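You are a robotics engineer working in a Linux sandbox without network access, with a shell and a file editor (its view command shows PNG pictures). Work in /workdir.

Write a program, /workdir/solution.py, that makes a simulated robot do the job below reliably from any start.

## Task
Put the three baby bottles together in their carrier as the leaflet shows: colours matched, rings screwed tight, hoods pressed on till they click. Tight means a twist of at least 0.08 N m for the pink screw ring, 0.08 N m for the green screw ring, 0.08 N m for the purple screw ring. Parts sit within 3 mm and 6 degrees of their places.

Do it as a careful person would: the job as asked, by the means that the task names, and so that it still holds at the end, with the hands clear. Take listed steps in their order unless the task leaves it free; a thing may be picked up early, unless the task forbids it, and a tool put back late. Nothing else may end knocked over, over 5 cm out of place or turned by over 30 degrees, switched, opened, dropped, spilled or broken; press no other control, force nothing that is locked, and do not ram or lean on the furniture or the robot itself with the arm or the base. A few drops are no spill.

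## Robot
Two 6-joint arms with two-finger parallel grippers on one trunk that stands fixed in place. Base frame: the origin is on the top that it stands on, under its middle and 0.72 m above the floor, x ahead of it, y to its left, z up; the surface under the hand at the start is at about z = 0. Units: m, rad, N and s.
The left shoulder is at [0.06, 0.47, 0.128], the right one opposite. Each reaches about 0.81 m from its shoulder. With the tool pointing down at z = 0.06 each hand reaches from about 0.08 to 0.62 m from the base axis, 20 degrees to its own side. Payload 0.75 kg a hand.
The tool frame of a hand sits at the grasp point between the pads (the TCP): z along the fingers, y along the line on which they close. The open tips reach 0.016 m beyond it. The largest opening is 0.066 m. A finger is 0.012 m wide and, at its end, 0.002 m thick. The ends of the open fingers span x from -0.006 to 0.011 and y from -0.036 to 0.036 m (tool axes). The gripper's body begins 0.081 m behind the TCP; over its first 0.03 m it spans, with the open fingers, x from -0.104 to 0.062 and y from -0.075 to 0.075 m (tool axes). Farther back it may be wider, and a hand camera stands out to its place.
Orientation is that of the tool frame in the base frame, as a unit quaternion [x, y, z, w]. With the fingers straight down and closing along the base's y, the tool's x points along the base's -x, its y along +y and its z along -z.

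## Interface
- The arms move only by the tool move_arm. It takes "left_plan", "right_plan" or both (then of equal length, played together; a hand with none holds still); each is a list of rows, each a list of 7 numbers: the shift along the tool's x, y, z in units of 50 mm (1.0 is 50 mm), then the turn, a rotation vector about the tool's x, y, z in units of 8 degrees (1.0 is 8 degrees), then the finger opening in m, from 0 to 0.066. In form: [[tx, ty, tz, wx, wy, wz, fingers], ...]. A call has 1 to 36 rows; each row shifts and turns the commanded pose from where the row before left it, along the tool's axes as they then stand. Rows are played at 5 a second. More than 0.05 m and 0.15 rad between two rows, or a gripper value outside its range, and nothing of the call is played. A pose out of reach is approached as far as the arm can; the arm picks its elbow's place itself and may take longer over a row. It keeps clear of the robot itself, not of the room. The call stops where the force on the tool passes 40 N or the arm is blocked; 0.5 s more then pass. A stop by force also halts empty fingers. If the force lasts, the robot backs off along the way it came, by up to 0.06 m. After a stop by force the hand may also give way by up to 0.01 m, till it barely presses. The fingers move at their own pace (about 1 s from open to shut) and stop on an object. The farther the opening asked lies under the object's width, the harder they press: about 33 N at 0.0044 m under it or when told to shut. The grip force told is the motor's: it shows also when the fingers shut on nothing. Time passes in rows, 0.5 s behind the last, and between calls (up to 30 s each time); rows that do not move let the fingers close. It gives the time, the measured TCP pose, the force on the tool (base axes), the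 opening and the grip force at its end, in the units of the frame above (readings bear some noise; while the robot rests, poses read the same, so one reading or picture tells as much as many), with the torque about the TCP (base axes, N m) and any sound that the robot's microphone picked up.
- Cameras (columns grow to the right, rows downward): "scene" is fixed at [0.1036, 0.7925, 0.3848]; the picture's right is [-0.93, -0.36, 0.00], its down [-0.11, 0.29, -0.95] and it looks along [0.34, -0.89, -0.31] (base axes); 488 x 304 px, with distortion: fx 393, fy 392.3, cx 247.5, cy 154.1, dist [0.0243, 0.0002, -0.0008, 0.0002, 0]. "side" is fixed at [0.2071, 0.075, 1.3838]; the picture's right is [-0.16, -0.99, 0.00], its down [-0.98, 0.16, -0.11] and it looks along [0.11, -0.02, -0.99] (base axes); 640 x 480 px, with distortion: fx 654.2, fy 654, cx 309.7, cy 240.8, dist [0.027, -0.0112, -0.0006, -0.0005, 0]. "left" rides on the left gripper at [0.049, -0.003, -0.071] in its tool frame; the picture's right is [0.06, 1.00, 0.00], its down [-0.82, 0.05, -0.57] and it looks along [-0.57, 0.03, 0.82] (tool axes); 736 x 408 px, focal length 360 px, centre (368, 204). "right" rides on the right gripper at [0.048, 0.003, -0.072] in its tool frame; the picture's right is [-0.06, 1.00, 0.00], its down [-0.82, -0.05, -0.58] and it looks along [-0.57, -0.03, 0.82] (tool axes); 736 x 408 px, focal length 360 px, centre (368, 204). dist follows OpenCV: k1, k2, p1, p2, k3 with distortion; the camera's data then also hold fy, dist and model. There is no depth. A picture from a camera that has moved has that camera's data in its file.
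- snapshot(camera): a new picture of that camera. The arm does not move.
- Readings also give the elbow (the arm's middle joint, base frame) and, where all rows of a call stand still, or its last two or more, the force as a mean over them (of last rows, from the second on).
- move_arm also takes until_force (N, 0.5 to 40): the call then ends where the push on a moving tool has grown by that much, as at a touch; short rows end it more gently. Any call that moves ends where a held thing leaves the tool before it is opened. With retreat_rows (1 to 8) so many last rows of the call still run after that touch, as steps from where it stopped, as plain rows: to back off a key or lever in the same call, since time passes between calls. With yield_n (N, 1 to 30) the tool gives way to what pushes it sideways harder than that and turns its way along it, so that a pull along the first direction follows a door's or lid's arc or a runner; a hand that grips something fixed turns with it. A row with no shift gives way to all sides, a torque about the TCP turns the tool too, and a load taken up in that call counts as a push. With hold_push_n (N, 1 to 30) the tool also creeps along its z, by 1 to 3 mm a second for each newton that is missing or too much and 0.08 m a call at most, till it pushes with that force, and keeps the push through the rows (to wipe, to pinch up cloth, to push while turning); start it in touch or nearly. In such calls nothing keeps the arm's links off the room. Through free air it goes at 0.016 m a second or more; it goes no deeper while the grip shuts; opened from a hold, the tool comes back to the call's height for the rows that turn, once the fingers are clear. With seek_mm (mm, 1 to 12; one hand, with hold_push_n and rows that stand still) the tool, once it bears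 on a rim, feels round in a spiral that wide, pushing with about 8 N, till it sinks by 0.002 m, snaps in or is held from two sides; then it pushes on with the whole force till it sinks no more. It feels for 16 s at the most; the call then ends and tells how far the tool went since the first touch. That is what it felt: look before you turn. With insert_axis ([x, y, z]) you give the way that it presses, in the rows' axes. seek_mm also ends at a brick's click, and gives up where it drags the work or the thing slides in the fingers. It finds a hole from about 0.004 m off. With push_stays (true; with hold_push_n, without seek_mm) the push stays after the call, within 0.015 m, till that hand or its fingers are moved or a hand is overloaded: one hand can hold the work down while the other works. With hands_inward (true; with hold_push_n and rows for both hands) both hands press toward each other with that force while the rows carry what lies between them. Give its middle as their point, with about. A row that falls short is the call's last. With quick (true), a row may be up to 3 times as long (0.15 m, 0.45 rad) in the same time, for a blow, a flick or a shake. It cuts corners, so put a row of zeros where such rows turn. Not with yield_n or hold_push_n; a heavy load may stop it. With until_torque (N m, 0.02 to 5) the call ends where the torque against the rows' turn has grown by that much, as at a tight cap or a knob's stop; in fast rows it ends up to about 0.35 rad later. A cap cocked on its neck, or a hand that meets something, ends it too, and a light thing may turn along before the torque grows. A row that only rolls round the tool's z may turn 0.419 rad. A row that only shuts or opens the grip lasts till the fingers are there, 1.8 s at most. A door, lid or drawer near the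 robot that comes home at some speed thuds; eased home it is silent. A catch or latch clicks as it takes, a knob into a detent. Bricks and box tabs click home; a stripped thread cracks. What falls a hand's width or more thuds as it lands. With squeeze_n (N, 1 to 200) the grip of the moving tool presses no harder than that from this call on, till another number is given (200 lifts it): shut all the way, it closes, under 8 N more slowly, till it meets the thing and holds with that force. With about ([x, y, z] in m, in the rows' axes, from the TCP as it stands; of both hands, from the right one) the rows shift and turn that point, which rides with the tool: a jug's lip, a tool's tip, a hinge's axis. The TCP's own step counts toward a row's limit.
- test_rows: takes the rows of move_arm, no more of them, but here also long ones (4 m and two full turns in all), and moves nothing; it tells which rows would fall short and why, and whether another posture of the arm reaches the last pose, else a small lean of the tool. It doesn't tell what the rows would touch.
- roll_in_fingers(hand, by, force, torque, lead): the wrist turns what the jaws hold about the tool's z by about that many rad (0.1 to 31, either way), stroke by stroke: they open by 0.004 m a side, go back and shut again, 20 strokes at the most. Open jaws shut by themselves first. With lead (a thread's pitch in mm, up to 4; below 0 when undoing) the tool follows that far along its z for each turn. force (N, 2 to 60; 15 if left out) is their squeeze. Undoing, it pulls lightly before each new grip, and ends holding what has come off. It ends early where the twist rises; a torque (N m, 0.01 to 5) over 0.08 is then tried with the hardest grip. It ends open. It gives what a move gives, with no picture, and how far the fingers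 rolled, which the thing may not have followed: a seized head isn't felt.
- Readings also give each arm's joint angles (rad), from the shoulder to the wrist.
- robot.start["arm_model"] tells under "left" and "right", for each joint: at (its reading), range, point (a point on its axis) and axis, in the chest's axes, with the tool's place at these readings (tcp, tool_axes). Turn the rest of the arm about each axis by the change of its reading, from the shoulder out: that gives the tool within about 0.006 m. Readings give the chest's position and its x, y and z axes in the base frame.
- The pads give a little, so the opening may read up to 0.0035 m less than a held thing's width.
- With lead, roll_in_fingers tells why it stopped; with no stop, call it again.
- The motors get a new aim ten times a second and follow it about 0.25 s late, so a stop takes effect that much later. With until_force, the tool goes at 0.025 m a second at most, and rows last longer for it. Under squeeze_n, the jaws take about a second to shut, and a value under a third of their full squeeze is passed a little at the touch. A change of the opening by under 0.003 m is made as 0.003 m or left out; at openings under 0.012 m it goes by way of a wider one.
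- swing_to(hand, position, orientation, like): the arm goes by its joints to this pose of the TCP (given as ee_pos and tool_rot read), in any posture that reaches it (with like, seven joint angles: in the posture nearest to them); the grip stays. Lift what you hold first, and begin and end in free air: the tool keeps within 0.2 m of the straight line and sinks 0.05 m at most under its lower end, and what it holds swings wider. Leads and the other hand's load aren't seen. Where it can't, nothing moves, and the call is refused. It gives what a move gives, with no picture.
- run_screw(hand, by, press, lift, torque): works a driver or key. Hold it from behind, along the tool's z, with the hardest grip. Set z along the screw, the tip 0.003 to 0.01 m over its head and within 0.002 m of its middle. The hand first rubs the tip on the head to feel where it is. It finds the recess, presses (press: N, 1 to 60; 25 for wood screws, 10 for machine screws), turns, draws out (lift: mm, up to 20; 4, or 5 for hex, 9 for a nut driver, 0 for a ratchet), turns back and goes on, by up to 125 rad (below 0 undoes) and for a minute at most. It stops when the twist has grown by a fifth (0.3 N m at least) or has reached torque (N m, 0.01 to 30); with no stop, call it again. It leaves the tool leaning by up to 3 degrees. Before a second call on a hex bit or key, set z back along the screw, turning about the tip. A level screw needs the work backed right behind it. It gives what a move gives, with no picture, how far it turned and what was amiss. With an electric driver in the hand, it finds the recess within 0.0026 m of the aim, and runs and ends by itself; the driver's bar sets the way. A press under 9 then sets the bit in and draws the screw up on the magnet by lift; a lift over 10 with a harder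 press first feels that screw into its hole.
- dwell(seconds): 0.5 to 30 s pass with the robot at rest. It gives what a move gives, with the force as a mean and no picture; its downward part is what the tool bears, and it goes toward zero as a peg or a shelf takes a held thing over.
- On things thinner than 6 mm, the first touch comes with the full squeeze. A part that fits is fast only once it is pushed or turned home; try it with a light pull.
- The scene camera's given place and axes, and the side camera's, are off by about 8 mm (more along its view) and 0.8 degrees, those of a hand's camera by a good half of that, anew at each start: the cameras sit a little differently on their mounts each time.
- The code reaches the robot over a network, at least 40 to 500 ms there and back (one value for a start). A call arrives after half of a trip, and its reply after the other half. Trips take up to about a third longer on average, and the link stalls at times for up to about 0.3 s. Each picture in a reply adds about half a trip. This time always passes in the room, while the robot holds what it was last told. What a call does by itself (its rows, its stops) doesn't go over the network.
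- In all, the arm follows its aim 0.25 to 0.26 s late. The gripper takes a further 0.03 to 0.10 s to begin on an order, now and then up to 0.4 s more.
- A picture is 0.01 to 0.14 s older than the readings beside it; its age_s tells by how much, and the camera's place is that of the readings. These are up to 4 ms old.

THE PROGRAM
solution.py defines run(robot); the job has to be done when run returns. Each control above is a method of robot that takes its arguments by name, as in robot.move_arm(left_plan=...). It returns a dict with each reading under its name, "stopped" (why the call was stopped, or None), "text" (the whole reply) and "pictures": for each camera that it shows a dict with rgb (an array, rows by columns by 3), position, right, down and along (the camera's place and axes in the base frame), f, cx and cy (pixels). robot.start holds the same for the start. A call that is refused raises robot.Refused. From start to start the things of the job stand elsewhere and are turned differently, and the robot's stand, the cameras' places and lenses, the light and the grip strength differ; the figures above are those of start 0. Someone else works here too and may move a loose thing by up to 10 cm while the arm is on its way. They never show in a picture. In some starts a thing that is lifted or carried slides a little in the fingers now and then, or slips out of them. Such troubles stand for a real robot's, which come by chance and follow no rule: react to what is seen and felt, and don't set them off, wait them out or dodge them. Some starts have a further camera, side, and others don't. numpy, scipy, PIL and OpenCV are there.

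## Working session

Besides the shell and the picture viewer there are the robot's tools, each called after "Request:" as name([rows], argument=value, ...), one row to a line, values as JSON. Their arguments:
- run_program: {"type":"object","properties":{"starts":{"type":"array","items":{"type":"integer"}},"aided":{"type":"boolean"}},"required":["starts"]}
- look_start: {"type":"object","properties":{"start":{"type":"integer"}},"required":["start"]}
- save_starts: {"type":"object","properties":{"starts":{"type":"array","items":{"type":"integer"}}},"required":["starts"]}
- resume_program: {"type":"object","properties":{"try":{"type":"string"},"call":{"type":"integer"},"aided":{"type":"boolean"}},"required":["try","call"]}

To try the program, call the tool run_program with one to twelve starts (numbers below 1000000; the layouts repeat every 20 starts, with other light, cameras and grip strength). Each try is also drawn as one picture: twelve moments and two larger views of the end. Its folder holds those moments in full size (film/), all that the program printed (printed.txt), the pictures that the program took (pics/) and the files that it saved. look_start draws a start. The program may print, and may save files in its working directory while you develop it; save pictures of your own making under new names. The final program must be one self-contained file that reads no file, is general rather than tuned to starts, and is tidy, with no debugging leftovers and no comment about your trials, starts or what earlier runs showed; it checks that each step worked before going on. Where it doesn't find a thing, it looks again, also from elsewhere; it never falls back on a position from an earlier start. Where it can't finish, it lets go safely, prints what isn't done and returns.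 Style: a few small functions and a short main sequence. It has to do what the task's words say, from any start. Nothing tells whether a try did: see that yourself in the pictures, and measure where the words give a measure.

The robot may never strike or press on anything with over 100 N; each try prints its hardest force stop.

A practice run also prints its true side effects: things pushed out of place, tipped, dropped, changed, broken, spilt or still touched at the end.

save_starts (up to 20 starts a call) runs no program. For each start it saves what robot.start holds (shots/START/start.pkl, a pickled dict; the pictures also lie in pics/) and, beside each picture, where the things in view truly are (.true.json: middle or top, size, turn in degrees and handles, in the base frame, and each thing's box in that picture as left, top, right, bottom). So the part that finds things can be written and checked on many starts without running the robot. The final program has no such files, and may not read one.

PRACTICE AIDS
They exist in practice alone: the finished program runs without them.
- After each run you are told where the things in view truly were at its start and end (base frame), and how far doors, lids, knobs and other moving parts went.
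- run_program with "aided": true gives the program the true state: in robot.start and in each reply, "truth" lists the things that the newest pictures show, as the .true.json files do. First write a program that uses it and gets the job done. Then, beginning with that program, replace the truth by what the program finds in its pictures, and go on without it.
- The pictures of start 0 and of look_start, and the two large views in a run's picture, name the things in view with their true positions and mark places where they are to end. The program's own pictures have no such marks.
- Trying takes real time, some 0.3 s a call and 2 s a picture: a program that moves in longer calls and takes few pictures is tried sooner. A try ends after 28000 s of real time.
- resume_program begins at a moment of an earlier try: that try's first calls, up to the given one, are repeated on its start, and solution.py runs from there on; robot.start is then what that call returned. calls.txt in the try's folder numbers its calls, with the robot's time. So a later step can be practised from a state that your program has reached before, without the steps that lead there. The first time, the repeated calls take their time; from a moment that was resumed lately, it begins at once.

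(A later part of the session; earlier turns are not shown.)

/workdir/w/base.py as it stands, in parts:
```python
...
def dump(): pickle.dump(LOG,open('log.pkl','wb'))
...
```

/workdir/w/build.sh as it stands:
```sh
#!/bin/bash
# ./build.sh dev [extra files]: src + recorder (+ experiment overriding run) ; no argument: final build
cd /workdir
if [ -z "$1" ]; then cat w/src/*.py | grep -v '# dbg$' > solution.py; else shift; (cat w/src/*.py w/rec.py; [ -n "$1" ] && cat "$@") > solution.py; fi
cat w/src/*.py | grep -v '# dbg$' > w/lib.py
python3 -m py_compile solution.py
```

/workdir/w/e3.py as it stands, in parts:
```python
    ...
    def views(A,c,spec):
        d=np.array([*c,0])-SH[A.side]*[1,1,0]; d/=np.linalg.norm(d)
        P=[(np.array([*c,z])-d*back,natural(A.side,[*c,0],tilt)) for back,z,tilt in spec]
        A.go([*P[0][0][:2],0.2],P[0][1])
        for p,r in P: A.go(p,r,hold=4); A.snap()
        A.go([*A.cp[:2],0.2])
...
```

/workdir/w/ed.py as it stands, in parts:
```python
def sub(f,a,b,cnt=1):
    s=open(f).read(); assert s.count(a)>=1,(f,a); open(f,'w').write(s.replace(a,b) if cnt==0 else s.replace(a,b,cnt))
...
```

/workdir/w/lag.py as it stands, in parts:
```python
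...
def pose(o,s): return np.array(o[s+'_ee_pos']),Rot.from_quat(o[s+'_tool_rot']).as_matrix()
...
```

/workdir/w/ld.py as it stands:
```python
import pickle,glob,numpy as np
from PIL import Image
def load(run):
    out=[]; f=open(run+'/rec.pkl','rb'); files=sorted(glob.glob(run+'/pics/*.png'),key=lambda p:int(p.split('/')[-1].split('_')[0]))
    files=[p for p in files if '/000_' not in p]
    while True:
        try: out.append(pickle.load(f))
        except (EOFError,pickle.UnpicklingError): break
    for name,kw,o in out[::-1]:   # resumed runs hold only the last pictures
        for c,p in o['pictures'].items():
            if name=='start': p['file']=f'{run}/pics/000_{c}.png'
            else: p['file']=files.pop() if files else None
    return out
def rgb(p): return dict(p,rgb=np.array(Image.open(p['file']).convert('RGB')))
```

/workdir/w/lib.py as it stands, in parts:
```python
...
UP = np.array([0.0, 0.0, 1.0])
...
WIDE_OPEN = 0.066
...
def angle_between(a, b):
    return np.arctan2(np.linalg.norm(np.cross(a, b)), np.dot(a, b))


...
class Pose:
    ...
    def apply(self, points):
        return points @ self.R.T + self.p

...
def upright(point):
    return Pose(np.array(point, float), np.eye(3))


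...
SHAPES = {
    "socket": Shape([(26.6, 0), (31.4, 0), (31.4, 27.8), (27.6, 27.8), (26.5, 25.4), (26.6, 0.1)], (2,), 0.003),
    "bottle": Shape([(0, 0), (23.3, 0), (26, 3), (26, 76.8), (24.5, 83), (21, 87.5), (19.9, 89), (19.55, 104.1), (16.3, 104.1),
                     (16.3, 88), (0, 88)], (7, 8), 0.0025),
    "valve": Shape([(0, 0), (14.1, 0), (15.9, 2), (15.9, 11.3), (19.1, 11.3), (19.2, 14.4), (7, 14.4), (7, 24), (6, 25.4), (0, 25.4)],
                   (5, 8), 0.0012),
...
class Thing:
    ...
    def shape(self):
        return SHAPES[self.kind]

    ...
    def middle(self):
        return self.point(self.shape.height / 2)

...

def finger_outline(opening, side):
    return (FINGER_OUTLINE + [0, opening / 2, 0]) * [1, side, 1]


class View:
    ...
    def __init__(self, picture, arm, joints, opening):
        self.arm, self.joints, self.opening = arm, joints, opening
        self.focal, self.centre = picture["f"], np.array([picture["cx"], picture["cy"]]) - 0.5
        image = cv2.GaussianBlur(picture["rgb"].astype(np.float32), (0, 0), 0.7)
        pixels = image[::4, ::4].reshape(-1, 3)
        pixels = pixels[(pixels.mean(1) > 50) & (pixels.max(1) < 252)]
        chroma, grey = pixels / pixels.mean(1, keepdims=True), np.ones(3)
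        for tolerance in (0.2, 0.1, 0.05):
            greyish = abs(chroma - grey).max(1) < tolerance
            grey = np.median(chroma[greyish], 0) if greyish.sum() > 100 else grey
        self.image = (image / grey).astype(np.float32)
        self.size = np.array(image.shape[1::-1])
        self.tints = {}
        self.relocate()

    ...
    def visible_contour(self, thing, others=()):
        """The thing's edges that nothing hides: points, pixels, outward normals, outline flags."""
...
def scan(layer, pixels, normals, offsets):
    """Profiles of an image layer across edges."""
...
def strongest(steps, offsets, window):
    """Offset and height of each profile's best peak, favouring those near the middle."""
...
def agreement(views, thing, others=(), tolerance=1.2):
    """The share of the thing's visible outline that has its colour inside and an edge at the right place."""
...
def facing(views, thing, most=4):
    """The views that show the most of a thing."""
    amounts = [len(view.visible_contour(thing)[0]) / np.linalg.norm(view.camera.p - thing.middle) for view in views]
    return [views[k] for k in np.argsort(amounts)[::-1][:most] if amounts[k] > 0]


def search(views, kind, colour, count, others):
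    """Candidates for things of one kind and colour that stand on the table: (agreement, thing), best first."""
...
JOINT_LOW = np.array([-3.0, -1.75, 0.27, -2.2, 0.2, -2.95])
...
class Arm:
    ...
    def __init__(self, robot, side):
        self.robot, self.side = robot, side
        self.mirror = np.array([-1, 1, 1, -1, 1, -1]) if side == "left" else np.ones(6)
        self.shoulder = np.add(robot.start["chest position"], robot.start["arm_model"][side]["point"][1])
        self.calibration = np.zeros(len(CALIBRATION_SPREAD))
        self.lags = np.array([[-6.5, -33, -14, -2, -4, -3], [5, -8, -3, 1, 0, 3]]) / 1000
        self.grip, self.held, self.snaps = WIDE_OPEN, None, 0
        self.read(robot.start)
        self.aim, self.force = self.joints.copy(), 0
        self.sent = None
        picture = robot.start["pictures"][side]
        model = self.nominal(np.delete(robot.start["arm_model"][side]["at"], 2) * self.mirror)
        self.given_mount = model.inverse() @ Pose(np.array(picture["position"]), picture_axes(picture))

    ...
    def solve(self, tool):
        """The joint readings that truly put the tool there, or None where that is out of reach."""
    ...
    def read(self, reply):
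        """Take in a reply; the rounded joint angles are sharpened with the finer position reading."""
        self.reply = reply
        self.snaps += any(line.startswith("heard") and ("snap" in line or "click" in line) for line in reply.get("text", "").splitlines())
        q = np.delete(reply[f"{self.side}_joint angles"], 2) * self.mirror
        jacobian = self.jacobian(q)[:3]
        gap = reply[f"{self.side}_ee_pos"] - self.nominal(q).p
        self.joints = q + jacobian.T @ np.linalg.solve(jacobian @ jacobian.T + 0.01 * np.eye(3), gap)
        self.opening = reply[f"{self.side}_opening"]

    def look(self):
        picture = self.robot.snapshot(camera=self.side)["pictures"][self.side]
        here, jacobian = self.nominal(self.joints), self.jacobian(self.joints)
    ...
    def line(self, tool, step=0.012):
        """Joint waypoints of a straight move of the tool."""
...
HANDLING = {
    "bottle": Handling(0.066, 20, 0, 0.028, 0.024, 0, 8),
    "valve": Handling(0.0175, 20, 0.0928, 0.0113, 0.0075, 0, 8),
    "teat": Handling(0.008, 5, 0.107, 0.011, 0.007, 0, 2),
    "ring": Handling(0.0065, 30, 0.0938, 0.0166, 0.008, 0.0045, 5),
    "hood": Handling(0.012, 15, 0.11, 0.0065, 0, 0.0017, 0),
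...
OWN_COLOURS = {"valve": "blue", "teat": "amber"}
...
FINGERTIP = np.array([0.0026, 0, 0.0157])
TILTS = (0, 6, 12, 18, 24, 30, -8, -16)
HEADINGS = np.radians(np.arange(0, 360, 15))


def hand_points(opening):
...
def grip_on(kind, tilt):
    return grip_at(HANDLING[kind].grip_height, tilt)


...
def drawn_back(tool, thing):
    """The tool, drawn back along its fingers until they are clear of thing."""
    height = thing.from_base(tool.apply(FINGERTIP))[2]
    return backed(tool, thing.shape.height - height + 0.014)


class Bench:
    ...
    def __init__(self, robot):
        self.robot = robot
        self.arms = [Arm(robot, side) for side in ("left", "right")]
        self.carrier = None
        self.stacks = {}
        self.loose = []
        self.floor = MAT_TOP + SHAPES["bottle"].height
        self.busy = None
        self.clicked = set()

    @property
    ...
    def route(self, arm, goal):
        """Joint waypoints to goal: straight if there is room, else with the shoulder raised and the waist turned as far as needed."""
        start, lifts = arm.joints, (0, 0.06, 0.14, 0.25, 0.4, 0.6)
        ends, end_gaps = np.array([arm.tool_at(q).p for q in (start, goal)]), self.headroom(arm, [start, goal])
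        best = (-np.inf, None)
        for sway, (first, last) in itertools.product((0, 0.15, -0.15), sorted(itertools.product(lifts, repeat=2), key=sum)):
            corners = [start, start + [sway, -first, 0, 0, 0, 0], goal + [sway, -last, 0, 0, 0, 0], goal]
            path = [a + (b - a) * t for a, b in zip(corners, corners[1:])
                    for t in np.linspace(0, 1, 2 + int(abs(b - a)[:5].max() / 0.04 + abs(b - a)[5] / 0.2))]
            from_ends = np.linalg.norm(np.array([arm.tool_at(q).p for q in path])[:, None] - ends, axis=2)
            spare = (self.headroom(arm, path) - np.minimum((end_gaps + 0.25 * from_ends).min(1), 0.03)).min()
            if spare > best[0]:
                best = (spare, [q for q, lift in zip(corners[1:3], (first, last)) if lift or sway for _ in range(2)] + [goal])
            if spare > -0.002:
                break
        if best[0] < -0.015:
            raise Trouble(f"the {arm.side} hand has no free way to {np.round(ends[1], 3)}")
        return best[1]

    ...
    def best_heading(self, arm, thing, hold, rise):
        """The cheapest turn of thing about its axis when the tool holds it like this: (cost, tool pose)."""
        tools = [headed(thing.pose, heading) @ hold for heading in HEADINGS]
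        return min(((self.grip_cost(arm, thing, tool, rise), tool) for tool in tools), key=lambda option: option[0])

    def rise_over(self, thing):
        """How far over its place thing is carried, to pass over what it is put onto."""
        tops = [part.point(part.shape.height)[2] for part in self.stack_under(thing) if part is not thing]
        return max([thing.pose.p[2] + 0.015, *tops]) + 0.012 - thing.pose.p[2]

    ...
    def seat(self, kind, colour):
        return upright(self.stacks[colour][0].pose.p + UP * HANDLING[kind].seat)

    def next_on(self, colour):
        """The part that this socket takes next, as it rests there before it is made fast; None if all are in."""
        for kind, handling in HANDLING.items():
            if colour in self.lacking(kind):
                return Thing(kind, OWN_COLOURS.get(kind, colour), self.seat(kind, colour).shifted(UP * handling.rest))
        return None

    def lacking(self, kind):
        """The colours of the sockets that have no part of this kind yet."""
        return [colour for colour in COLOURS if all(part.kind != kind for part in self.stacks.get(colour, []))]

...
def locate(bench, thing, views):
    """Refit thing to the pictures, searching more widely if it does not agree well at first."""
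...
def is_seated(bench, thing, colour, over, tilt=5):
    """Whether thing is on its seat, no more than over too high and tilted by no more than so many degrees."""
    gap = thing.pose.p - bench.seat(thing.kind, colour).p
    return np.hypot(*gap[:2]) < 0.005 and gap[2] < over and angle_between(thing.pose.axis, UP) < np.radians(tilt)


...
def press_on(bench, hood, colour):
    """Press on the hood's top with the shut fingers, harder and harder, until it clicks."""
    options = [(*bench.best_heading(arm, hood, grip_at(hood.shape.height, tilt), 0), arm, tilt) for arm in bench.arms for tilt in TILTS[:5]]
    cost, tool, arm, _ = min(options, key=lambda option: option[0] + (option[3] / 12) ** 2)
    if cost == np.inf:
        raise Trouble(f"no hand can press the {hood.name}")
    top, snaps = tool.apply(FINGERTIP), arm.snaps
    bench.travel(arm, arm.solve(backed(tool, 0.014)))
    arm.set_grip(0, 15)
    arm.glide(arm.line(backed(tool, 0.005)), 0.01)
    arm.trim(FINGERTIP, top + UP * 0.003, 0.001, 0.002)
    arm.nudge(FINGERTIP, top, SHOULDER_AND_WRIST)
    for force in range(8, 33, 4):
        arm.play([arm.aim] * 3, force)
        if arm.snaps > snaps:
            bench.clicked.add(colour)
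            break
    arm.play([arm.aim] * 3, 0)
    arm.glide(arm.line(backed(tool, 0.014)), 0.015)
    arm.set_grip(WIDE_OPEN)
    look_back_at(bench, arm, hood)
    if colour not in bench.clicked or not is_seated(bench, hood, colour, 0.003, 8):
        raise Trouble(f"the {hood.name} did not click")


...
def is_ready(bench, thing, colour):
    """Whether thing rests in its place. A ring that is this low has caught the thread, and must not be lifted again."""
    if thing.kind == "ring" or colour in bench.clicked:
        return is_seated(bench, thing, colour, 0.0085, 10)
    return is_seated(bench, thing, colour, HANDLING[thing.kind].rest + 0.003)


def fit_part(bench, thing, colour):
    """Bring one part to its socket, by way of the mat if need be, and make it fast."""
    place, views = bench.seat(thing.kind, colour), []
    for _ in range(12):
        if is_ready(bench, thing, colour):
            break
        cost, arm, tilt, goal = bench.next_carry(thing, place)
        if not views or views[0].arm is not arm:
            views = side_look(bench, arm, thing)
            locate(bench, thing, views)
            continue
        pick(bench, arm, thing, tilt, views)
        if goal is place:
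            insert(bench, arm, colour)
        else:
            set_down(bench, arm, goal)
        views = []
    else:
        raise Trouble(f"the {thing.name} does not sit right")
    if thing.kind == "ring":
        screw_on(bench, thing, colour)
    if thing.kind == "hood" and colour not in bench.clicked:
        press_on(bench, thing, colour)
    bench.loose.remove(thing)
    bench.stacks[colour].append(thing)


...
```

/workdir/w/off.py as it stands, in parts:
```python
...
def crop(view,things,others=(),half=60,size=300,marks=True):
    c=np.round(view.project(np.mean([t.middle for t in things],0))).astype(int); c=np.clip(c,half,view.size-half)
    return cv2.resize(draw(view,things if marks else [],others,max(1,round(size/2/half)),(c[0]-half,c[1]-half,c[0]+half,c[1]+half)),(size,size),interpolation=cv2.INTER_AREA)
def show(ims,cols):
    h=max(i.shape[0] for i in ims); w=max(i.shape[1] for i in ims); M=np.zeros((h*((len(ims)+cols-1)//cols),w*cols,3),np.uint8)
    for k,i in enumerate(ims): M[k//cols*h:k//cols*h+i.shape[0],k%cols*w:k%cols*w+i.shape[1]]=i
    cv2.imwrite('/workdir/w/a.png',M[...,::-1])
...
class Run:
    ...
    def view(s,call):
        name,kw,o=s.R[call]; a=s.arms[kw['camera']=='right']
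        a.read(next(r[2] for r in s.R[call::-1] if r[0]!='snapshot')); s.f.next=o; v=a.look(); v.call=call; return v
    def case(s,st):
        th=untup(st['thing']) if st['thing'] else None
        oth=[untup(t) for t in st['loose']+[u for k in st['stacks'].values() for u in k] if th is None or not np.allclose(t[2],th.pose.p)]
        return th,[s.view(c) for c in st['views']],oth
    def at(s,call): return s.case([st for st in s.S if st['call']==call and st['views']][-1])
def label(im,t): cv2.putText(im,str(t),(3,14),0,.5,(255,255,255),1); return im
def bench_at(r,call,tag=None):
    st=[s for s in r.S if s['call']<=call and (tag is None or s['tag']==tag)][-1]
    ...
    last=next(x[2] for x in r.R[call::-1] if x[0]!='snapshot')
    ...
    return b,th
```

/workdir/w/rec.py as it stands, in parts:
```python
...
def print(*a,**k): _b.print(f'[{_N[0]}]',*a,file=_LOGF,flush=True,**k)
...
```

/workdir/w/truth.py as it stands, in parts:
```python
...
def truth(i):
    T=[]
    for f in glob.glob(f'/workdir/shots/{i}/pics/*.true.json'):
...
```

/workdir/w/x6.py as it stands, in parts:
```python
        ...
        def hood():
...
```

```bash
cd /workdir/w; cat truth.py; nproc; cat > t_stock.py <<'E'
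from off import *
import glob,sys,re
from multiprocessing import Pool
def one(d):
    r=Run(d); st=[s for s in r.S if s['tag']=='stock'][0]
    b,_=bench_at(r,st['call'],'stock'); views=[r.view(c) for c in st['views']]
    t0=time.process_time(); b.loose=[]
    wanted=[(kind,OWN_COLOURS.get(kind,colour)) for kind in HANDLING for colour in b.lacking(kind)]
    c=[x for part in sorted(set(wanted)) for x in search(views,*part,wanted.count(part),b.things)]
    n=int(d.split('start')[-1]); T=truth(n%20)
    return d,time.process_time()-t0,[(s,t.kind,t.colour,t.middle,t.pose.axis) for s,t in c],T
if __name__=='__main__':
    ds=sorted(glob.glob('/workdir/runs/024_start*')+glob.glob('/workdir/runs/026_start*')+glob.glob('/workdir/runs/023_start[01]'))
    with Pool(4) as p: out=p.map(one,ds)
    pickle.dump(out,open('/tmp/stock.pkl','wb'))
    print(out[0][3])
E
time OMP_NUM_THREADS=1 python3 t_stock.py | cut -c1-600
```

```text
import json,glob,numpy as np
def truth(i):
    T=[]
    for f in glob.glob(f'/workdir/shots/{i}/pics/*.true.json'):
        for t in json.load(open(f))['things']:
            if not any(t['name']==u['name'] and np.allclose(t['centre'],u['centre']) for u in T): T.append(t)
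    return sorted(T,key=lambda t:t['name'].split()[-1]+t['name'])
if __name__=='__main__':
  for i in range(20):
    T=truth(i)
    print(i,len(T),' | '.join(f"{t['name'][:2]}{t['name'].split()[-1][:3]} {t['centre'][0]*1000:.0f},{t['centre'][1]*1000:.0f},{t['centre'][2]*1000:.0f}"+(f" T{t['tilt']}" if t['tilt'] else '')+(f" y{t['yaw']}" if 'carrier' in t['name'] else '') for t in T))
  print({(t['name'],tuple(t['size'])) for i in range(20) for t in truth(i)})
2
[{'name': 'green baby bottle', 'centre': [0.508, 0.31, 0.06], 'size': [0.052, 0.052, 0.104], 'yaw': -66.0, 'tilt': 0, 'foot_top_z': [0.008, 0.112], 'box': [159, 166, 191, 199]}, {'name': 'pink baby bottle', 'centre': [0.378, 0.329, 0.06], 'size': [0.052, 0.052, 0.104], 'yaw': 96.0, 'tilt': 0, 'foot_top_z': [0.008, 0.112], 'box': [158, 232, 175, 256]}, {'name': 'purple baby bottle', 'centre': [0.381, 0.196, 0.06], 'size': [0.052, 0.052, 0.104], 'yaw': 102.0, 'tilt': 0, 'foot_top_z': [0.008, 0.112], 'box': [230, 221, 252, 249]}, {'name': 'bottle carrier', 'centre': [0.385, -0.01, 0.026], 'size':
real	1m1.023s
user	1m48.792s
sys	0m3.258s
```

```bash
cd /workdir/w; cat > t_stock2.py <<'E'
import pickle,numpy as np
out=pickle.load(open('/tmp/stock.pkl','rb'))
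kinds={'bottle':'baby bottle','valve':'air valve','teat':'rubber teat','ring':'screw ring','hood':'hood'}
for d,t,c,T in out:
    used=set(); low=[]
    for u in T:
        k=[a for a,b in kinds.items() if b in u['name']]
        if not k: continue
        m=[(x[0],i) for i,x in enumerate(c) if x[1]==k[0] and (x[2] in u['name'] or k[0] in('valve','teat')) and np.linalg.norm((x[3]-u['centre'])[:2])<0.02]
        used|={i for _,i in m}
        s,i=max(m) if m else (0,None)
        tl=np.degrees(np.arccos(c[i][4][2])) if m else -1
        if s<0.7: low.append(f"{k[0]}@{u['centre'][0]},{u['centre'][1]} T{u['tilt']} s={s:.2f} t{tl:.0f}")
    false=sorted([(round(x[0],2),x[1],x[2]) for i,x in enumerate(c) if i not in used])[::-1][:2]
    print(d[-11:],f'{t:.0f}s',low,'FALSE',[(float(a),b,c) for a,b,c in false])
E
python3 t_stock2.py
```

```text
/023_start0 6s [] FALSE [(0.6, 'hood', 'pink'), (0.59, 'hood', 'green')]
/023_start1 6s [] FALSE [(0.63, 'ring', 'green'), (0.6, 'hood', 'pink')]
024_start10 6s ['bottle@0.363,0.309 T0 s=0.67 t0'] FALSE [(0.63, 'hood', 'pink'), (0.62, 'ring', 'green')]
024_start11 5s [] FALSE [(0.68, 'hood', 'green'), (0.64, 'hood', 'pink')]
/024_start2 6s [] FALSE [(0.63, 'hood', 'green'), (0.61, 'hood', 'pink')]
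/024_start3 6s [] FALSE [(0.63, 'hood', 'purple'), (0.63, 'hood', 'pink')]
/024_start4 6s ['valve@0.197,0.186 T29 s=0.69 t3'] FALSE [(0.64, 'hood', 'pink'), (0.63, 'hood', 'green')]
/024_start5 6s [] FALSE [(0.6, 'hood', 'green'), (0.59, 'ring', 'green')]
/024_start6 6s ['bottle@0.323,0.325 T0 s=0.65 t1', 'valve@0.198,0.011 T35 s=0.65 t7'] FALSE [(0.67, 'hood', 'pink'), (0.64, 'hood', 'green')]
/024_start7 6s ['hood@0.227,-0.211 T0 s=0.63 t3'] FALSE [(0.7, 'hood', 'green'), (0.65, 'hood', 'green')]
/024_start8 6s [] FALSE [(0.7, 'hood', 'green'), (0.69, 'hood', 'green')]
/024_start9 6s [] FALSE [(0.67, 'hood', 'purple'), (0.64, 'hood', 'green')]
026_start12 6s ['valve@0.249,0.288 T0 s=0.59 t0', 'valve@0.198,0.117 T35 s=0.57 t11'] FALSE [(0.61, 'hood', 'purple'), (0.61, 'hood', 'pink')]
026_start13 6s [] FALSE [(0.65, 'hood', 'green'), (0.62, 'hood', 'pink')]
026_start14 6s ['hood@0.237,-0.179 T0 s=0.69 t2'] FALSE [(0.66, 'ring', 'green'), (0.64, 'hood', 'pink')]
026_start15 5s [] FALSE [(0.64, 'hood', 'pink'), (0.57, 'hood', 'green')]
026_start16 5s [] FALSE [(0.73, 'hood', 'green'), (0.61, 'hood', 'purple')]
026_start17 5s ['valve@0.198,0.285 T36 s=0.61 t8'] FALSE [(0.77, 'hood', 'green'), (0.64, 'ring', 'green')]
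```

```bash
cd /workdir/w; cat > t.py <<'E'
from off import *
ims=[]
for d,kind,col,xy in [('026_start12','valve','blue',(0.249,0.288)),('026_start12','valve','blue',(0.198,0.117)),('024_start7','hood','purple',(0.227,-0.211))]:
    r=Run(d); st=[s for s in r.S if s['tag']=='stock'][0]
    b,_=bench_at(r,st['call'],'stock'); views=[r.view(c) for c in st['views']]; b.loose=[]
    c=search(views,kind,col,3,b.things)
    s,t=max([x for x in c if np.linalg.norm(x[1].middle[:2]-xy)<0.02],key=lambda x:x[0])
    for v in facing(views,t):
        ims.append(label(crop(v,[t],half=50,size=250),f'{v.call} {agreement([v],t,b.things,1.6):.2f}'))
r=Run('026_start14'); th,views,oth=r.at(853)
for v in views:
    ims.append(label(crop(v,[th],oth,half=120,size=250),f'{v.call} {agreement([v],th,oth,2):.2f}')); ims.append(crop(v,[th],oth,half=120,size=250,marks=False))
show(ims,4)
E
python3 t.py
```

```text
(no output)
```

View /workdir/w/a.png

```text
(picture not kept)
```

```bash
cd /workdir/w; cat ed.py; cat > t.py <<'E'
from off import *
r=Run('026_start14'); th,views,oth=r.at(853)
th2,_,_=r.at(851)
for t in (th,th2):
  print(t.pose.p,t.pose.axis)
  for view in views:
    _, pixels, normals, outline = view.visible_contour(t, oth)
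    pixels, normals = pixels[outline], normals[outline]
    offsets = np.arange(-4, 4.1, 0.5)
    profile = scan(view.image, pixels, normals, offsets)
    shift, height = strongest(np.linalg.norm(profile[:, 2:] - profile[:, :-2], axis=2), offsets[1:-1], 2)
    tint = scan(view.tint(t.colour), pixels, normals, np.array([-6, -4, -2.5])).max(1)
    hsv=cv2.cvtColor(scan(view.image,pixels,normals,np.array([-6,-4,-2.5,5.])),cv2.COLOR_RGB2HSV)
    print(view.call,len(pixels),'col',(tint>100).mean().round(2),'h>4',(height>4).mean().round(2),'h>2.5',(height>2.5).mean().round(2),'shift',(abs(shift)<2).mean().round(2),'sat',np.percentile(hsv[:,1,1],[10,50,90]),'hue',np.percentile(hsv[:,1,0],[10,50,90]),'val',np.percentile(hsv[:,1,2],[10,50,90]),'out',np.median(hsv[:,3],0),np.percentile(height,[10,30,50,90]))
E
python3 t.py
```

```text
def sub(f,a,b,cnt=1):
    s=open(f).read(); assert s.count(a)>=1,(f,a); open(f,'w').write(s.replace(a,b) if cnt==0 else s.replace(a,b,cnt))
def between(f,a,b,new):
    s=open(f).read(); i=s.index(a); j=s.index(b,i) if b else len(s); open(f,'w').write(s[:i]+new+s[j:])
G,V,A,C,P,S,H,J=['/workdir/w/src/'+n+'.py' for n in ('10_geom','20_vision','30_arm','40_calib','50_plan','60_skills','70_handle','80_job')]
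[ 0.241  -0.1761  0.0079] [-0.1161 -0.0775  0.9902]
851 219 col 0.97 h>4 0.89 h>2.5 0.97 shift 0.83 sat [0.1394 0.2193 0.2629] hue [264.2052 268.152  273.9584] val [ 96.5274 118.6226 128.1874] out [221.9991   0.0075  91.933 ] [ 3.8932  4.7921 11.9332 30.7995]
853 211 col 0.78 h>4 0.75 h>2.5 0.84 shift 0.9 sat [0.1245 0.2063 0.2572] hue [264.8492 267.1002 276.8503] val [104.6774 121.7551 132.4115] out [264.0552   0.0131  96.3315] [ 2.2205  7.2441 13.4304 29.1222]
[ 0.239  -0.1762  0.007 ] [ 0.0037 -0.0169  0.9999]
851 221 col 0.94 h>4 0.85 h>2.5 0.99 shift 0.96 sat [0.1524 0.1988 0.2652] hue [265.2564 268.243  271.8484] val [ 95.8525 113.6918 128.133 ] out [211.7422   0.0054  91.908 ] [ 3.7651  4.5155  7.6586 30.7966]
853 215 col 0.9 h>4 0.78 h>2.5 0.94 shift 0.85 sat [0.1085 0.1792 0.26  ] hue [265.3381 268.0895 281.8562] val [102.5492 110.7262 125.0246] out [260.9556   0.0087  94.0789] [ 3.1051  4.7107  7.4352 32.1161]
```

```bash
cd /workdir; cat runs/02[346]_start*/log.txt | grep TEXT | sed 's/^\[[0-9]*\] *//; s/stops so far.*//; s/[0-9.]\+/N/g' | sort | uniq -c | sort -rn | head; python3 - <<'E'
import glob,re,numpy as np
for d in sorted(glob.glob('/workdir/runs/02[346]_start*')):
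    out=[];k=0
    for l in open(d+'/log.txt'):
        if 'gripped' in l: k=0
        m=re.match(r'\[(\d+)\]\s+hold (\w+ \w+) ([\d.]+) ([\d.]+) \[(.*)\] ([\d.]+)',l)
        if m:
            v=np.array(m[5].split(),float); k+=1
            if np.linalg.norm(v)>3.5 or float(m[6])>5 or float(m[3])<0.55: out.append(f"{m[1]}:{m[2]} #{k} s{m[3]} {v} {m[6]}°")
    print(d[-11:],out)
E
```

```text
     85 TEXT move_arm 
     41 TEXT move_arm heard: snap
      3 TEXT dwell 
      2 TEXT move_arm heard: snap | 
      1 TEXT swing_to 
/023_start0 []
/023_start1 ['346:amber teat #2 s0.89 [1.2 0.3 4.3] 1.4°']
/023_start2 ['214:blue valve #1 s0.89 [-0.9  0.2  5.9] 0.1°', '275:amber teat #1 s0.57 [ 5.8 -0.4 -0.2] 0.1°', '279:amber teat #2 s0.3 [0.3 0.1 0.7] 5.1°']
/023_start3 ['137:purple bottle #2 s0.83 [-1.9 -0.3  3. ] 2.1°']
024_start10 ['690:pink ring #3 s0.88 [-1.1 -0.  -0.1] 5.1°']
024_start11 []
/024_start2 []
/024_start3 ['230:blue valve #1 s0.89 [-3.8  0.3  3.1] 3.5°', '406:purple ring #2 s0.88 [-0.1  0.   5.6] 0.3°', '982:purple hood #2 s0.79 [0.1 0.  4. ] 1.1°']
/024_start4 []
/024_start5 ['1407:purple hood #1 s0.54 [ 0.3  0.  -0.3] 0.2°']
/024_start6 ['366:blue valve #1 s0.41 [0.9 1.8 0.3] 0.3°', '370:blue valve #2 s0.43 [0.1 0.  0. ] 0.2°', '404:blue valve #3 s0.44 [-0.  -0.   0.1] 0.2°', '439:blue valve #4 s0.45 [-0.1  0.  -0. ] 0.2°', '496:blue valve #5 s0.43 [-0.  -0.   0.1] 0.2°', '541:blue valve #6 s0.45 [-0. -0.  0.] 0.1°', '596:blue valve #7 s0.44 [-0. -0. -0.] 0.1°', '653:blue valve #8 s0.43 [-0.5  0.  -0.3] 0.2°']
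/024_start7 ['308:amber teat #1 s0.89 [2.3 0.  3.3] 1.5°']
/024_start8 []
/024_start9 []
026_start12 ['384:amber teat #1 s0.83 [-1.5  0.  -5.1] 0.7°']
026_start13 []
026_start14 ['185:purple bottle #3 s0.71 [-4.6 -0.  -0.3] 3.4°', '509:purple ring #4 s0.89 [-1.2  0.1 -0.3] 6.2°', '526:purple ring #5 s0.88 [-1.3  0.  -0.2] 6.2°']
026_start15 ['822:purple hood #1 s0.54 [0.4 0.  0.2] 0.2°']
026_start16 ['103:green bottle #2 s0.9 [-1.3 -1.2  4. ] 2.3°']
026_start17 []
```

```bash
cd /workdir; python3 - <<'E'
import glob,re,numpy as np
for d in sorted(glob.glob('/workdir/runs/02[346]_start*')):
    L=open(d+'/log.txt').read().split('\n'); seat=[];out=[]
    for i,l in enumerate(L):
        m=re.search(r'SEAT \w+ hood \w+ \[(.*)\] ([\d.]+)',l)
        if m: seat.append((m[1].split(),m[2]))
        if 'PRESS' in l:
            ps=[];snap=False
            for k in L[i+1:]:
                if 'snap' in k: snap=True
                m=re.search(r'press (\d+) \[(.*?)\] \[(.*)\]',k)
                if m: ps.append((m[1],m[3].split(',')[2].strip(),m[2].split()[2]))
                elif 'locate' in k or 'Trying' in k: break
            out.append(f"{l.split()[-2][0]}{l.split()[-1]} h{seat[-2][0][1]}/{seat[-1][0][1]} t{seat[-2][1]}/{seat[-1][1]} -> {ps[-1][0]}N({max(float(p[1]) for p in ps):.0f}){'' if snap else ' NO'}")
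    print(d[-11:],' | '.join(out))
E
grep -c 'CARRY.*hood.*direct' runs/026_start*/log.txt; grep -c 'CARRY.*ring.*direct' runs/026_start*/log.txt;  grep -c 'CARRY.*teat.*direct' runs/026_start*/log.txt; grep -c 'UP' runs/026_start*/log.txt
```

```text
/023_start0 r0 h-118.2/-0. t18.8/0.6 -> 20N(18) | r6 h-120./0.2 t1.0/1.5 -> 24N(27) | l0 h-116.9/1.7 t0.6/1.9 -> 24N(28)
/023_start1 r0 h-117.4/0.2 t2.9/1.1 -> 24N(21) | r12 h-118.1/1.8 t3.0/0.4 -> 20N(21) | l0 h-117.8/1.2 t0.9/3.0 -> 20N(22)
/023_start2 
/023_start3 
024_start10 r0 h-117.2/0.3 t1.9/3.8 -> 16N(16) | r12 h-118./1.4 t2.9/1.3 -> 24N(25) | l0 h-117.2/2. t0.6/0.9 -> 24N(21)
024_start11 l12 h-117.5/1.9 t0.7/1.4 -> 24N(16) | l0 h-117.1/2.1 t0.6/1.4 -> 24N(21) | l0 h-117./1.1 t0.3/1.0 -> 20N(14)
/024_start2 
/024_start3 r0 h-119.2/1.3 t1.3/0.9 -> 24N(19) | r0 h0.7/0.2 t4.4/2.1 -> 32N(32) NO | r0 h0.2/0.7 t2.1/1.4 -> 32N(30) NO | r0 h0.7/0.2 t1.4/1.4 -> 32N(37) NO | r0 h0.2/0.4 t1.4/2.2 -> 32N(29) NO | r0 h0.4/0.5 t2.2/2.2 -> 32N(31) NO | r0 h0.5/0.3 t2.2/2.3 -> 32N(38) NO | r0 h0.3/0.4 t2.3/1.1 -> 32N(30) NO | r0 h0.4/0.6 t1.1/0.7 -> 32N(28) NO | r0 h0.6/0.2 t0.7/1.5 -> 32N(27) NO | r0 h0.2/0.4 t1.5/2.5 -> 32N(35) NO | r0 h0.4/0.8 t2.5/2.1 -> 32N(33) NO | r0 h0.8/0.3 t2.1/1.9 -> 32N(26) NO | r0 h0.3/0.4 t1.9/1.2 -> 32N(27) NO | r0 h0.4/0.6 t1.2/0.6 -> 32N(29) NO | r0 h0.6/0.3 t0.6/0.9 -> 32N(30) NO
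/024_start4 r0 h-117.4/0.6 t3.3/2.2 -> 20N(19) | r12 h-118.6/0.5 t4.1/0.4 -> 16N(21) | l0 h-118.5/2.5 t11.1/0.2 -> 24N(20)
/024_start5 r0 h-116.5/2.2 t5.7/2.2 -> 20N(23) | r12 h-118.3/1.9 t1.3/1.0 -> 20N(19) | l0 h-116.8/2.4 t0.3/0.7 -> 20N(18)
/024_start6 r0 h-117.8/0.8 t1.0/1.8 -> 16N(14) | r12 h-118.8/1.8 t1.2/1.1 -> 20N(16) | l0 h-117./2.2 t0.2/0.2 -> 28N(21)
/024_start7 r0 h-118.4/1.6 t3.3/3.6 -> 20N(21) | l12 h-118.5/1.5 t4.2/2.0 -> 20N(25) | l0 h-116./1.5 t0.5/1.6 -> 20N(17)
/024_start8 
/024_start9 
026_start12 r0 h-116.6/1. t19.1/1.6 -> 16N(22) | r12 h-117.5/1.9 t1.2/0.7 -> 20N(22) | l0 h-117.9/1.9 t0.4/0.4 -> 20N(20)
026_start13 r0 h-118./0.9 t0.3/0.2 -> 16N(18) | r12 h-118.1/1.9 t1.2/0.4 -> 16N(23) | l0 h-117.8/1.9 t0.5/1.5 -> 20N(22)
026_start14 r0 h-118.6/0.2 t1.3/0.9 -> 20N(21) | r6 h-117./0. t0.4/1.3 -> 16N(23) | l0 h-116.7/2.6 t0.0/0.4 -> 16N(19)
026_start15 r0 h-117./2.1 t0.8/2.5 -> 20N(18) | r12 h4./4.1 t6.2/1.8 -> 32N(36) NO | r12 h4.1/2. t1.8/0.4 -> 16N(15) | l0 h-116.9/2.3 t0.5/0.4 -> 16N(15)
026_start16 r0 h-116.6/-0.6 t0.7/2.3 -> 16N(18) | l12 h-118./1.9 t0.5/3.1 -> 16N(15) | l0 h-117.4/2.2 t0.4/1.6 -> 16N(21)
026_start17 r0 h-117./1.2 t0.3/2.1 -> 20N(20) | r12 h-117.8/2.1 t0.4/0.6 -> 20N(22) | l0 h-116.8/2. t0.1/1.9 -> 20N(25)
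runs/026_start12/log.txt:3
runs/026_start13/log.txt:3
runs/026_start14/log.txt:4
runs/026_start15/log.txt:3
runs/026_start16/log.txt:3
runs/026_start17/log.txt:3
runs/026_start12/log.txt:3
runs/026_start13/log.txt:3
runs/026_start14/log.txt:3
runs/026_start15/log.txt:3
runs/026_start16/log.txt:3
runs/026_start17/log.txt:3
runs/026_start12/log.txt:4
runs/026_start13/log.txt:3
runs/026_start14/log.txt:3
runs/026_start15/log.txt:3
runs/026_start16/log.txt:3
runs/026_start17/log.txt:3
runs/026_start12/log.txt:9
runs/026_start13/log.txt:3
runs/026_start14/log.txt:15
runs/026_start15/log.txt:3
runs/026_start16/log.txt:0
runs/026_start17/log.txt:3
```

```bash
cd /workdir/w; cp -r src src_026; python3 - <<'E'
from ed import *
# route: detours with the elbow opened
sub(P,'''HEADINGS = np.radians(np.arange(0, 360, 15))
''','''HEADINGS = np.radians(np.arange(0, 360, 15))
DETOURS = [(0, 0), (0, -0.25), (0.15, 0), (-0.15, 0), (0, -0.5), (0.3, -0.25), (-0.3, -0.25)]  # of the waist and the elbow
''')
sub(P,'''"""Joint waypoints to goal: straight if there is room, else with the shoulder raised and the waist turned as far as needed."""''',
 '''"""Joint waypoints to goal: straight if there is room, else with the shoulder raised and by a detour as far as needed."""''')
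sub(P,'''        for sway, (first, last) in itertools.product((0, 0.15, -0.15), sorted(itertools.product(lifts, repeat=2), key=sum)):
            corners = [start, start + [sway, -first, 0, 0, 0, 0], goal + [sway, -last, 0, 0, 0, 0], goal]
''','''        for (waist, elbow), (first, last) in itertools.product(DETOURS, sorted(itertools.product(lifts, repeat=2), key=sum)):
            corners = [start, start + [waist, -first, elbow, 0, 0, 0], goal + [waist, -last, elbow, 0, 0, 0], goal]
            if not all(np.all(q > JOINT_LOW) for q in corners[1:3]) and (waist or elbow or first or last):
                continue
''')
sub(P,"if lift or sway for _ in range(2)]","if lift or waist or elbow for _ in range(2)]")
# clicks by place
sub(A,"self.grip, self.held, self.snaps = WIDE_OPEN, None, 0","self.grip, self.held, self.clicks = WIDE_OPEN, None, []")
sub(A,'''        self.snaps += any(line.startswith("heard") and ("snap" in line or "click" in line) for line in reply.get("text", "").splitlines())
''','')
sub(A,'''        self.opening = reply[f"{self.side}_opening"]
''','''        self.opening = reply[f"{self.side}_opening"]
        if any(line.startswith("heard") and ("snap" in line or "click" in line) for line in reply.get("text", "").splitlines()):
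            self.clicks.append(self.tool.p)
''')
sub(P,"        self.clicked = set()\n","")
sub(P,'''    def next_on(self, colour):''','''    def has_clicked(self, colour):
        """Whether a click was heard while a hand was on top of this socket's hood."""
        top = self.seat("hood", colour).p + UP * (SHAPES["hood"].height + FINGERTIP[2])
        return any(np.linalg.norm(click - top) < 0.025 for arm in self.arms for click in arm.clicks)

    def next_on(self, colour):''')
sub(H,"top, snaps = tool.apply(FINGERTIP), arm.snaps","top = tool.apply(FINGERTIP)")
sub(H,'''        if arm.snaps > snaps:
            bench.clicked.add(colour)
            break
''','''        if bench.has_clicked(colour) or arm.reply[f"{arm.side}_contact_force"][2] > 31:
            break
''')
sub(H,"if colour not in bench.clicked or not is_seated(bench, hood, colour, 0.003, 8):","if not (bench.has_clicked(colour) and is_seated(bench, hood, colour, 0.003, 8)):")
sub(J,'''    if thing.kind == "ring" or colour in bench.clicked:
        return is_seated(bench, thing, colour, 0.0085, 10)
    return is_seated(bench, thing, colour, HANDLING[thing.kind].rest + 0.003)
''','''    if thing.kind == "ring" or bench.has_clicked(colour):
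        return is_seated(bench, thing, colour, 0.0085, 10)
    return is_seated(bench, thing, colour, 0.0034)
''')
sub(J,'if thing.kind == "hood" and colour not in bench.clicked:','if thing.kind == "hood" and not bench.has_clicked(colour):')
sub(V,'''    """The views that show the most of a thing."""
    amounts = [len(view.visible_contour(thing)[0]) / np.linalg.norm(view.camera.p - thing.middle) for view in views]
    return [views[k] for k in np.argsort(amounts)[::-1][:most] if amounts[k] > 0]
''','''    """The views that show the most of a thing, all by the one arm that sees it best."""
    amounts = [len(view.visible_contour(thing)[0]) / np.linalg.norm(view.camera.p - thing.middle) ** 2 for view in views]
    ranked = [views[k] for k in np.argsort(amounts)[::-1] if amounts[k] > 0]
    return [view for view in ranked if view.arm is ranked[0].arm][:most]
''')
E
./build.sh dev; cat > t.py <<'E'
from off import *
r=Run('026_start17')
for call in (183,241,336):
    b,th=bench_at(r,call)
    arm=b.arms[0]
    tilt={183:0,241:12,336:6}[call]
    grip,rise=grip_on(th.kind,tilt),b.rise_over(th)
    cost,tool=b.best_heading(arm,th,grip,rise)
    goal=arm.solve(drawn_back(tool,th)); t0=time.process_time()
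    print(np.array(b.route(arm,goal))-goal,time.process_time()-t0)
E
python3 t.py;  OMP_NUM_THREADS=1 python3 t_stock.py >/dev/null; python3 t_stock2.py
```

```text
[[ 0.7419 -0.4582 -0.2473 -0.8029 -0.0565 -0.3803]
 [ 0.7419 -0.4582 -0.2473 -0.8029 -0.0565 -0.3803]
 [ 0.     -0.25   -0.25    0.      0.      0.    ]
 [ 0.     -0.25   -0.25    0.      0.      0.    ]
 [ 0.      0.      0.      0.      0.      0.    ]] 0.44991479300000004
[[ 0.1885 -0.2923 -0.2644 -0.6138  0.102  -0.7855]
 [ 0.1885 -0.2923 -0.2644 -0.6138  0.102  -0.7855]
 [-0.3    -0.14   -0.25    0.      0.      0.    ]
 [-0.3    -0.14   -0.25    0.      0.      0.    ]
 [ 0.      0.      0.      0.      0.      0.    ]] 2.281846427
[[ 0.6687 -0.3528 -0.2764 -0.754   0.0243 -0.5051]
 [ 0.6687 -0.3528 -0.2764 -0.754   0.0243 -0.5051]
 [ 0.     -0.25   -0.25    0.      0.      0.    ]
 [ 0.     -0.25   -0.25    0.      0.      0.    ]
 [ 0.      0.      0.      0.      0.      0.    ]] 0.4035896450000003
/023_start0 6s [] FALSE [(0.7, 'hood', 'purple'), (0.66, 'hood', 'pink')]
/023_start1 6s ['hood@0.286,-0.284 T0 s=0.61 t1'] FALSE [(0.9, 'hood', 'purple'), (0.68, 'hood', 'pink')]
024_start10 7s ['hood@0.234,-0.292 T0 s=0.66 t4'] FALSE [(0.76, 'hood', 'green'), (0.74, 'hood', 'green')]
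024_start11 6s [] FALSE [(0.79, 'hood', 'purple'), (0.7, 'hood', 'green')]
/024_start2 6s ['hood@0.234,-0.29 T0 s=0.68 t7'] FALSE [(0.77, 'hood', 'purple'), (0.77, 'hood', 'pink')]
/024_start3 6s ['valve@0.197,0.097 T31 s=0.54 t3'] FALSE [(0.73, 'hood', 'pink'), (0.65, 'hood', 'pink')]
/024_start4 7s ['hood@0.268,-0.289 T0 s=0.63 t4'] FALSE [(0.8, 'hood', 'green'), (0.66, 'hood', 'pink')]
/024_start5 6s ['hood@0.214,-0.253 T0 s=0.66 t8'] FALSE [(0.62, 'hood', 'purple'), (0.57, 'hood', 'purple')]
/024_start6 6s ['bottle@0.323,0.325 T0 s=0.62 t1', 'hood@0.225,-0.337 T0 s=0.68 t4', 'valve@0.198,0.011 T35 s=0.56 t8'] FALSE [(0.69, 'hood', 'pink'), (0.68, 'ring', 'green')]
/024_start7 6s ['hood@0.446,-0.326 T0 s=0.68 t5', 'hood@0.227,-0.211 T0 s=0.59 t4'] FALSE [(0.73, 'hood', 'green'), (0.62, 'hood', 'purple')]
/024_start8 6s [] FALSE [(0.7, 'hood', 'green'), (0.68, 'hood', 'green')]
/024_start9 6s ['valve@0.197,-0.065 T28 s=0.69 t9'] FALSE [(0.78, 'hood', 'green'), (0.61, 'ring', 'green')]
026_start12 6s ['valve@0.198,0.117 T35 s=0.52 t14'] FALSE [(0.85, 'hood', 'purple'), (0.64, 'hood', 'green')]
026_start13 6s [] FALSE [(0.93, 'hood', 'purple'), (0.67, 'hood', 'green')]
026_start14 6s [] FALSE [(0.7, 'ring', 'green'), (0.7, 'hood', 'purple')]
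026_start15 6s [] FALSE [(0.75, 'hood', 'purple'), (0.73, 'hood', 'pink')]
026_start16 6s [] FALSE [(0.86, 'hood', 'purple'), (0.71, 'hood', 'green')]
026_start17 6s ['valve@0.198,0.285 T36 s=0.54 t2'] FALSE [(0.75, 'hood', 'green'), (0.68, 'ring', 'purple')]
```

```bash
cd /workdir/w; python3 - <<'E'
from ed import *
sub(V,'''    """The views that show the most of a thing, all by the one arm that sees it best."""
    amounts = [len(view.visible_contour(thing)[0]) / np.linalg.norm(view.camera.p - thing.middle) ** 2 for view in views]
''','''    """The views that show the most of a thing, all by the one arm that sees it best."""
    amounts = [len(view.visible_contour(thing)[0]) / np.linalg.norm(view.camera.p - thing.middle) for view in views]
''')
sub(V,'''        self.size = np.array(image.shape[1::-1])
''','''        self.vivid = self.image + CHROMA * (self.image - self.image.mean(2, keepdims=True))
        self.size = np.array(image.shape[1::-1])
''')
sub(V,"profile = scan(view.image, pixels, normals, offsets)","profile = scan(view.vivid, pixels, normals, offsets)",0)
sub(V,"def finger_outline(",'''import os
CHROMA=float(os.environ.get("CHROMA",0))

def finger_outline(''')
E
./build.sh dev
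cat > t_loc.py <<'E'
from off import *
import glob,sys,os
from multiprocessing import Pool
def one(d):
    r=Run(d); out=[]; rnd=np.random.default_rng(1)
    class B: pass
    for st in r.S:
        if st['tag']!='locate' or not st['views']: continue
        if st['thing'][0] not in sys.argv[2].split(',') or st['call']%int(sys.argv[3]): continue
        th,views,oth=r.case(st); ref=th.pose
        if angle_between(ref.axis,UP)>0.2 or (ref.p[2]<0.015 and ref.p[0]<0.235): continue
        if agreement(views,th,oth,2)<0.5: continue
        b=B(); b.others=lambda t: oth
        th.pose=upright(ref.p+rnd.normal(size=3)*0.002)
        try: locate(b,th,views)
        except Trouble: pass
        stack=ref.p[2]>0.05
        out.append((d[-11:],st['call'],th.kind,th.colour,stack,len(views),agreement(views,th,oth,2),np.degrees(angle_between(th.pose.axis,UP)),*(th.pose.p*1000)))
    return out
if __name__=='__main__':
    ds=sorted(glob.glob('/workdir/runs/024_start*')+glob.glob('/workdir/runs/026_start*'))
    with Pool(2) as p: out=sum(p.map(one,ds),[])
    pickle.dump(out,open(f'/tmp/loc{sys.argv[1]}.pkl','wb'))
    for key in sorted({(o[2],o[3],o[4]) for o in out}):
        a=np.array([o[6:] for o in out if (o[2],o[3],o[4])==key])
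        print(key,len(a),'score',np.percentile(a[:,0],[0,10,50]).round(2),'tilt',np.percentile(a[:,1],[50,90,100]).round(1),'z',np.percentile(a[:,4],[5,50,95]).round(1))
E
export OMP_NUM_THREADS=1; for g in 0 1; do echo CHROMA $g; CHROMA=$g timeout 280 python3 t_loc.py $g hood 1; done
```

```text
CHROMA 0
('hood', 'green', np.False_) 27 score [0.7  0.76 0.84] tilt [0.6 1.3 3.3] z [5.7 8.5 9.8]
('hood', 'green', np.True_) 25 score [0.79 0.83 0.9 ] tilt [1.  2.4 5.9] z [124.6 126.6 129.6]
('hood', 'pink', np.False_) 60 score [0.61 0.73 0.83] tilt [ 0.7  2.5 10.5] z [7.1 8.4 9.5]
('hood', 'pink', np.True_) 24 score [0.88 0.9  0.93] tilt [1.1 1.9 2. ] z [126.8 127.3 128.4]
('hood', 'purple', np.False_) 12 score [0.68 0.69 0.77] tilt [0.8 3.1 4.5] z [6.9 7.9 9.7]
('hood', 'purple', np.True_) 41 score [0.76 0.82 0.87] tilt [2.2 3.9 4.2] z [125.2 126.6 127.9]
CHROMA 1
('hood', 'green', np.False_) 27 score [0.77 0.79 0.89] tilt [0.5 1.1 3. ] z [ 6.4  9.  10.1]
('hood', 'green', np.True_) 25 score [0.81 0.84 0.92] tilt [0.9 1.9 7.2] z [125.7 127.2 129.7]
('hood', 'pink', np.False_) 60 score [0.74 0.79 0.87] tilt [ 0.5  1.6 10.9] z [7.4 8.5 9.4]
('hood', 'pink', np.True_) 24 score [0.89 0.91 0.93] tilt [0.8 1.5 1.9] z [126.8 127.4 128.4]
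('hood', 'purple', np.False_) 12 score [0.77 0.77 0.87] tilt [1.1 2.7 2.9] z [5.6 8.9 9.7]
('hood', 'purple', np.True_) 41 score [0.78 0.85 0.9 ] tilt [2.4 3.4 3.8] z [125.3 126.5 127.9]
```

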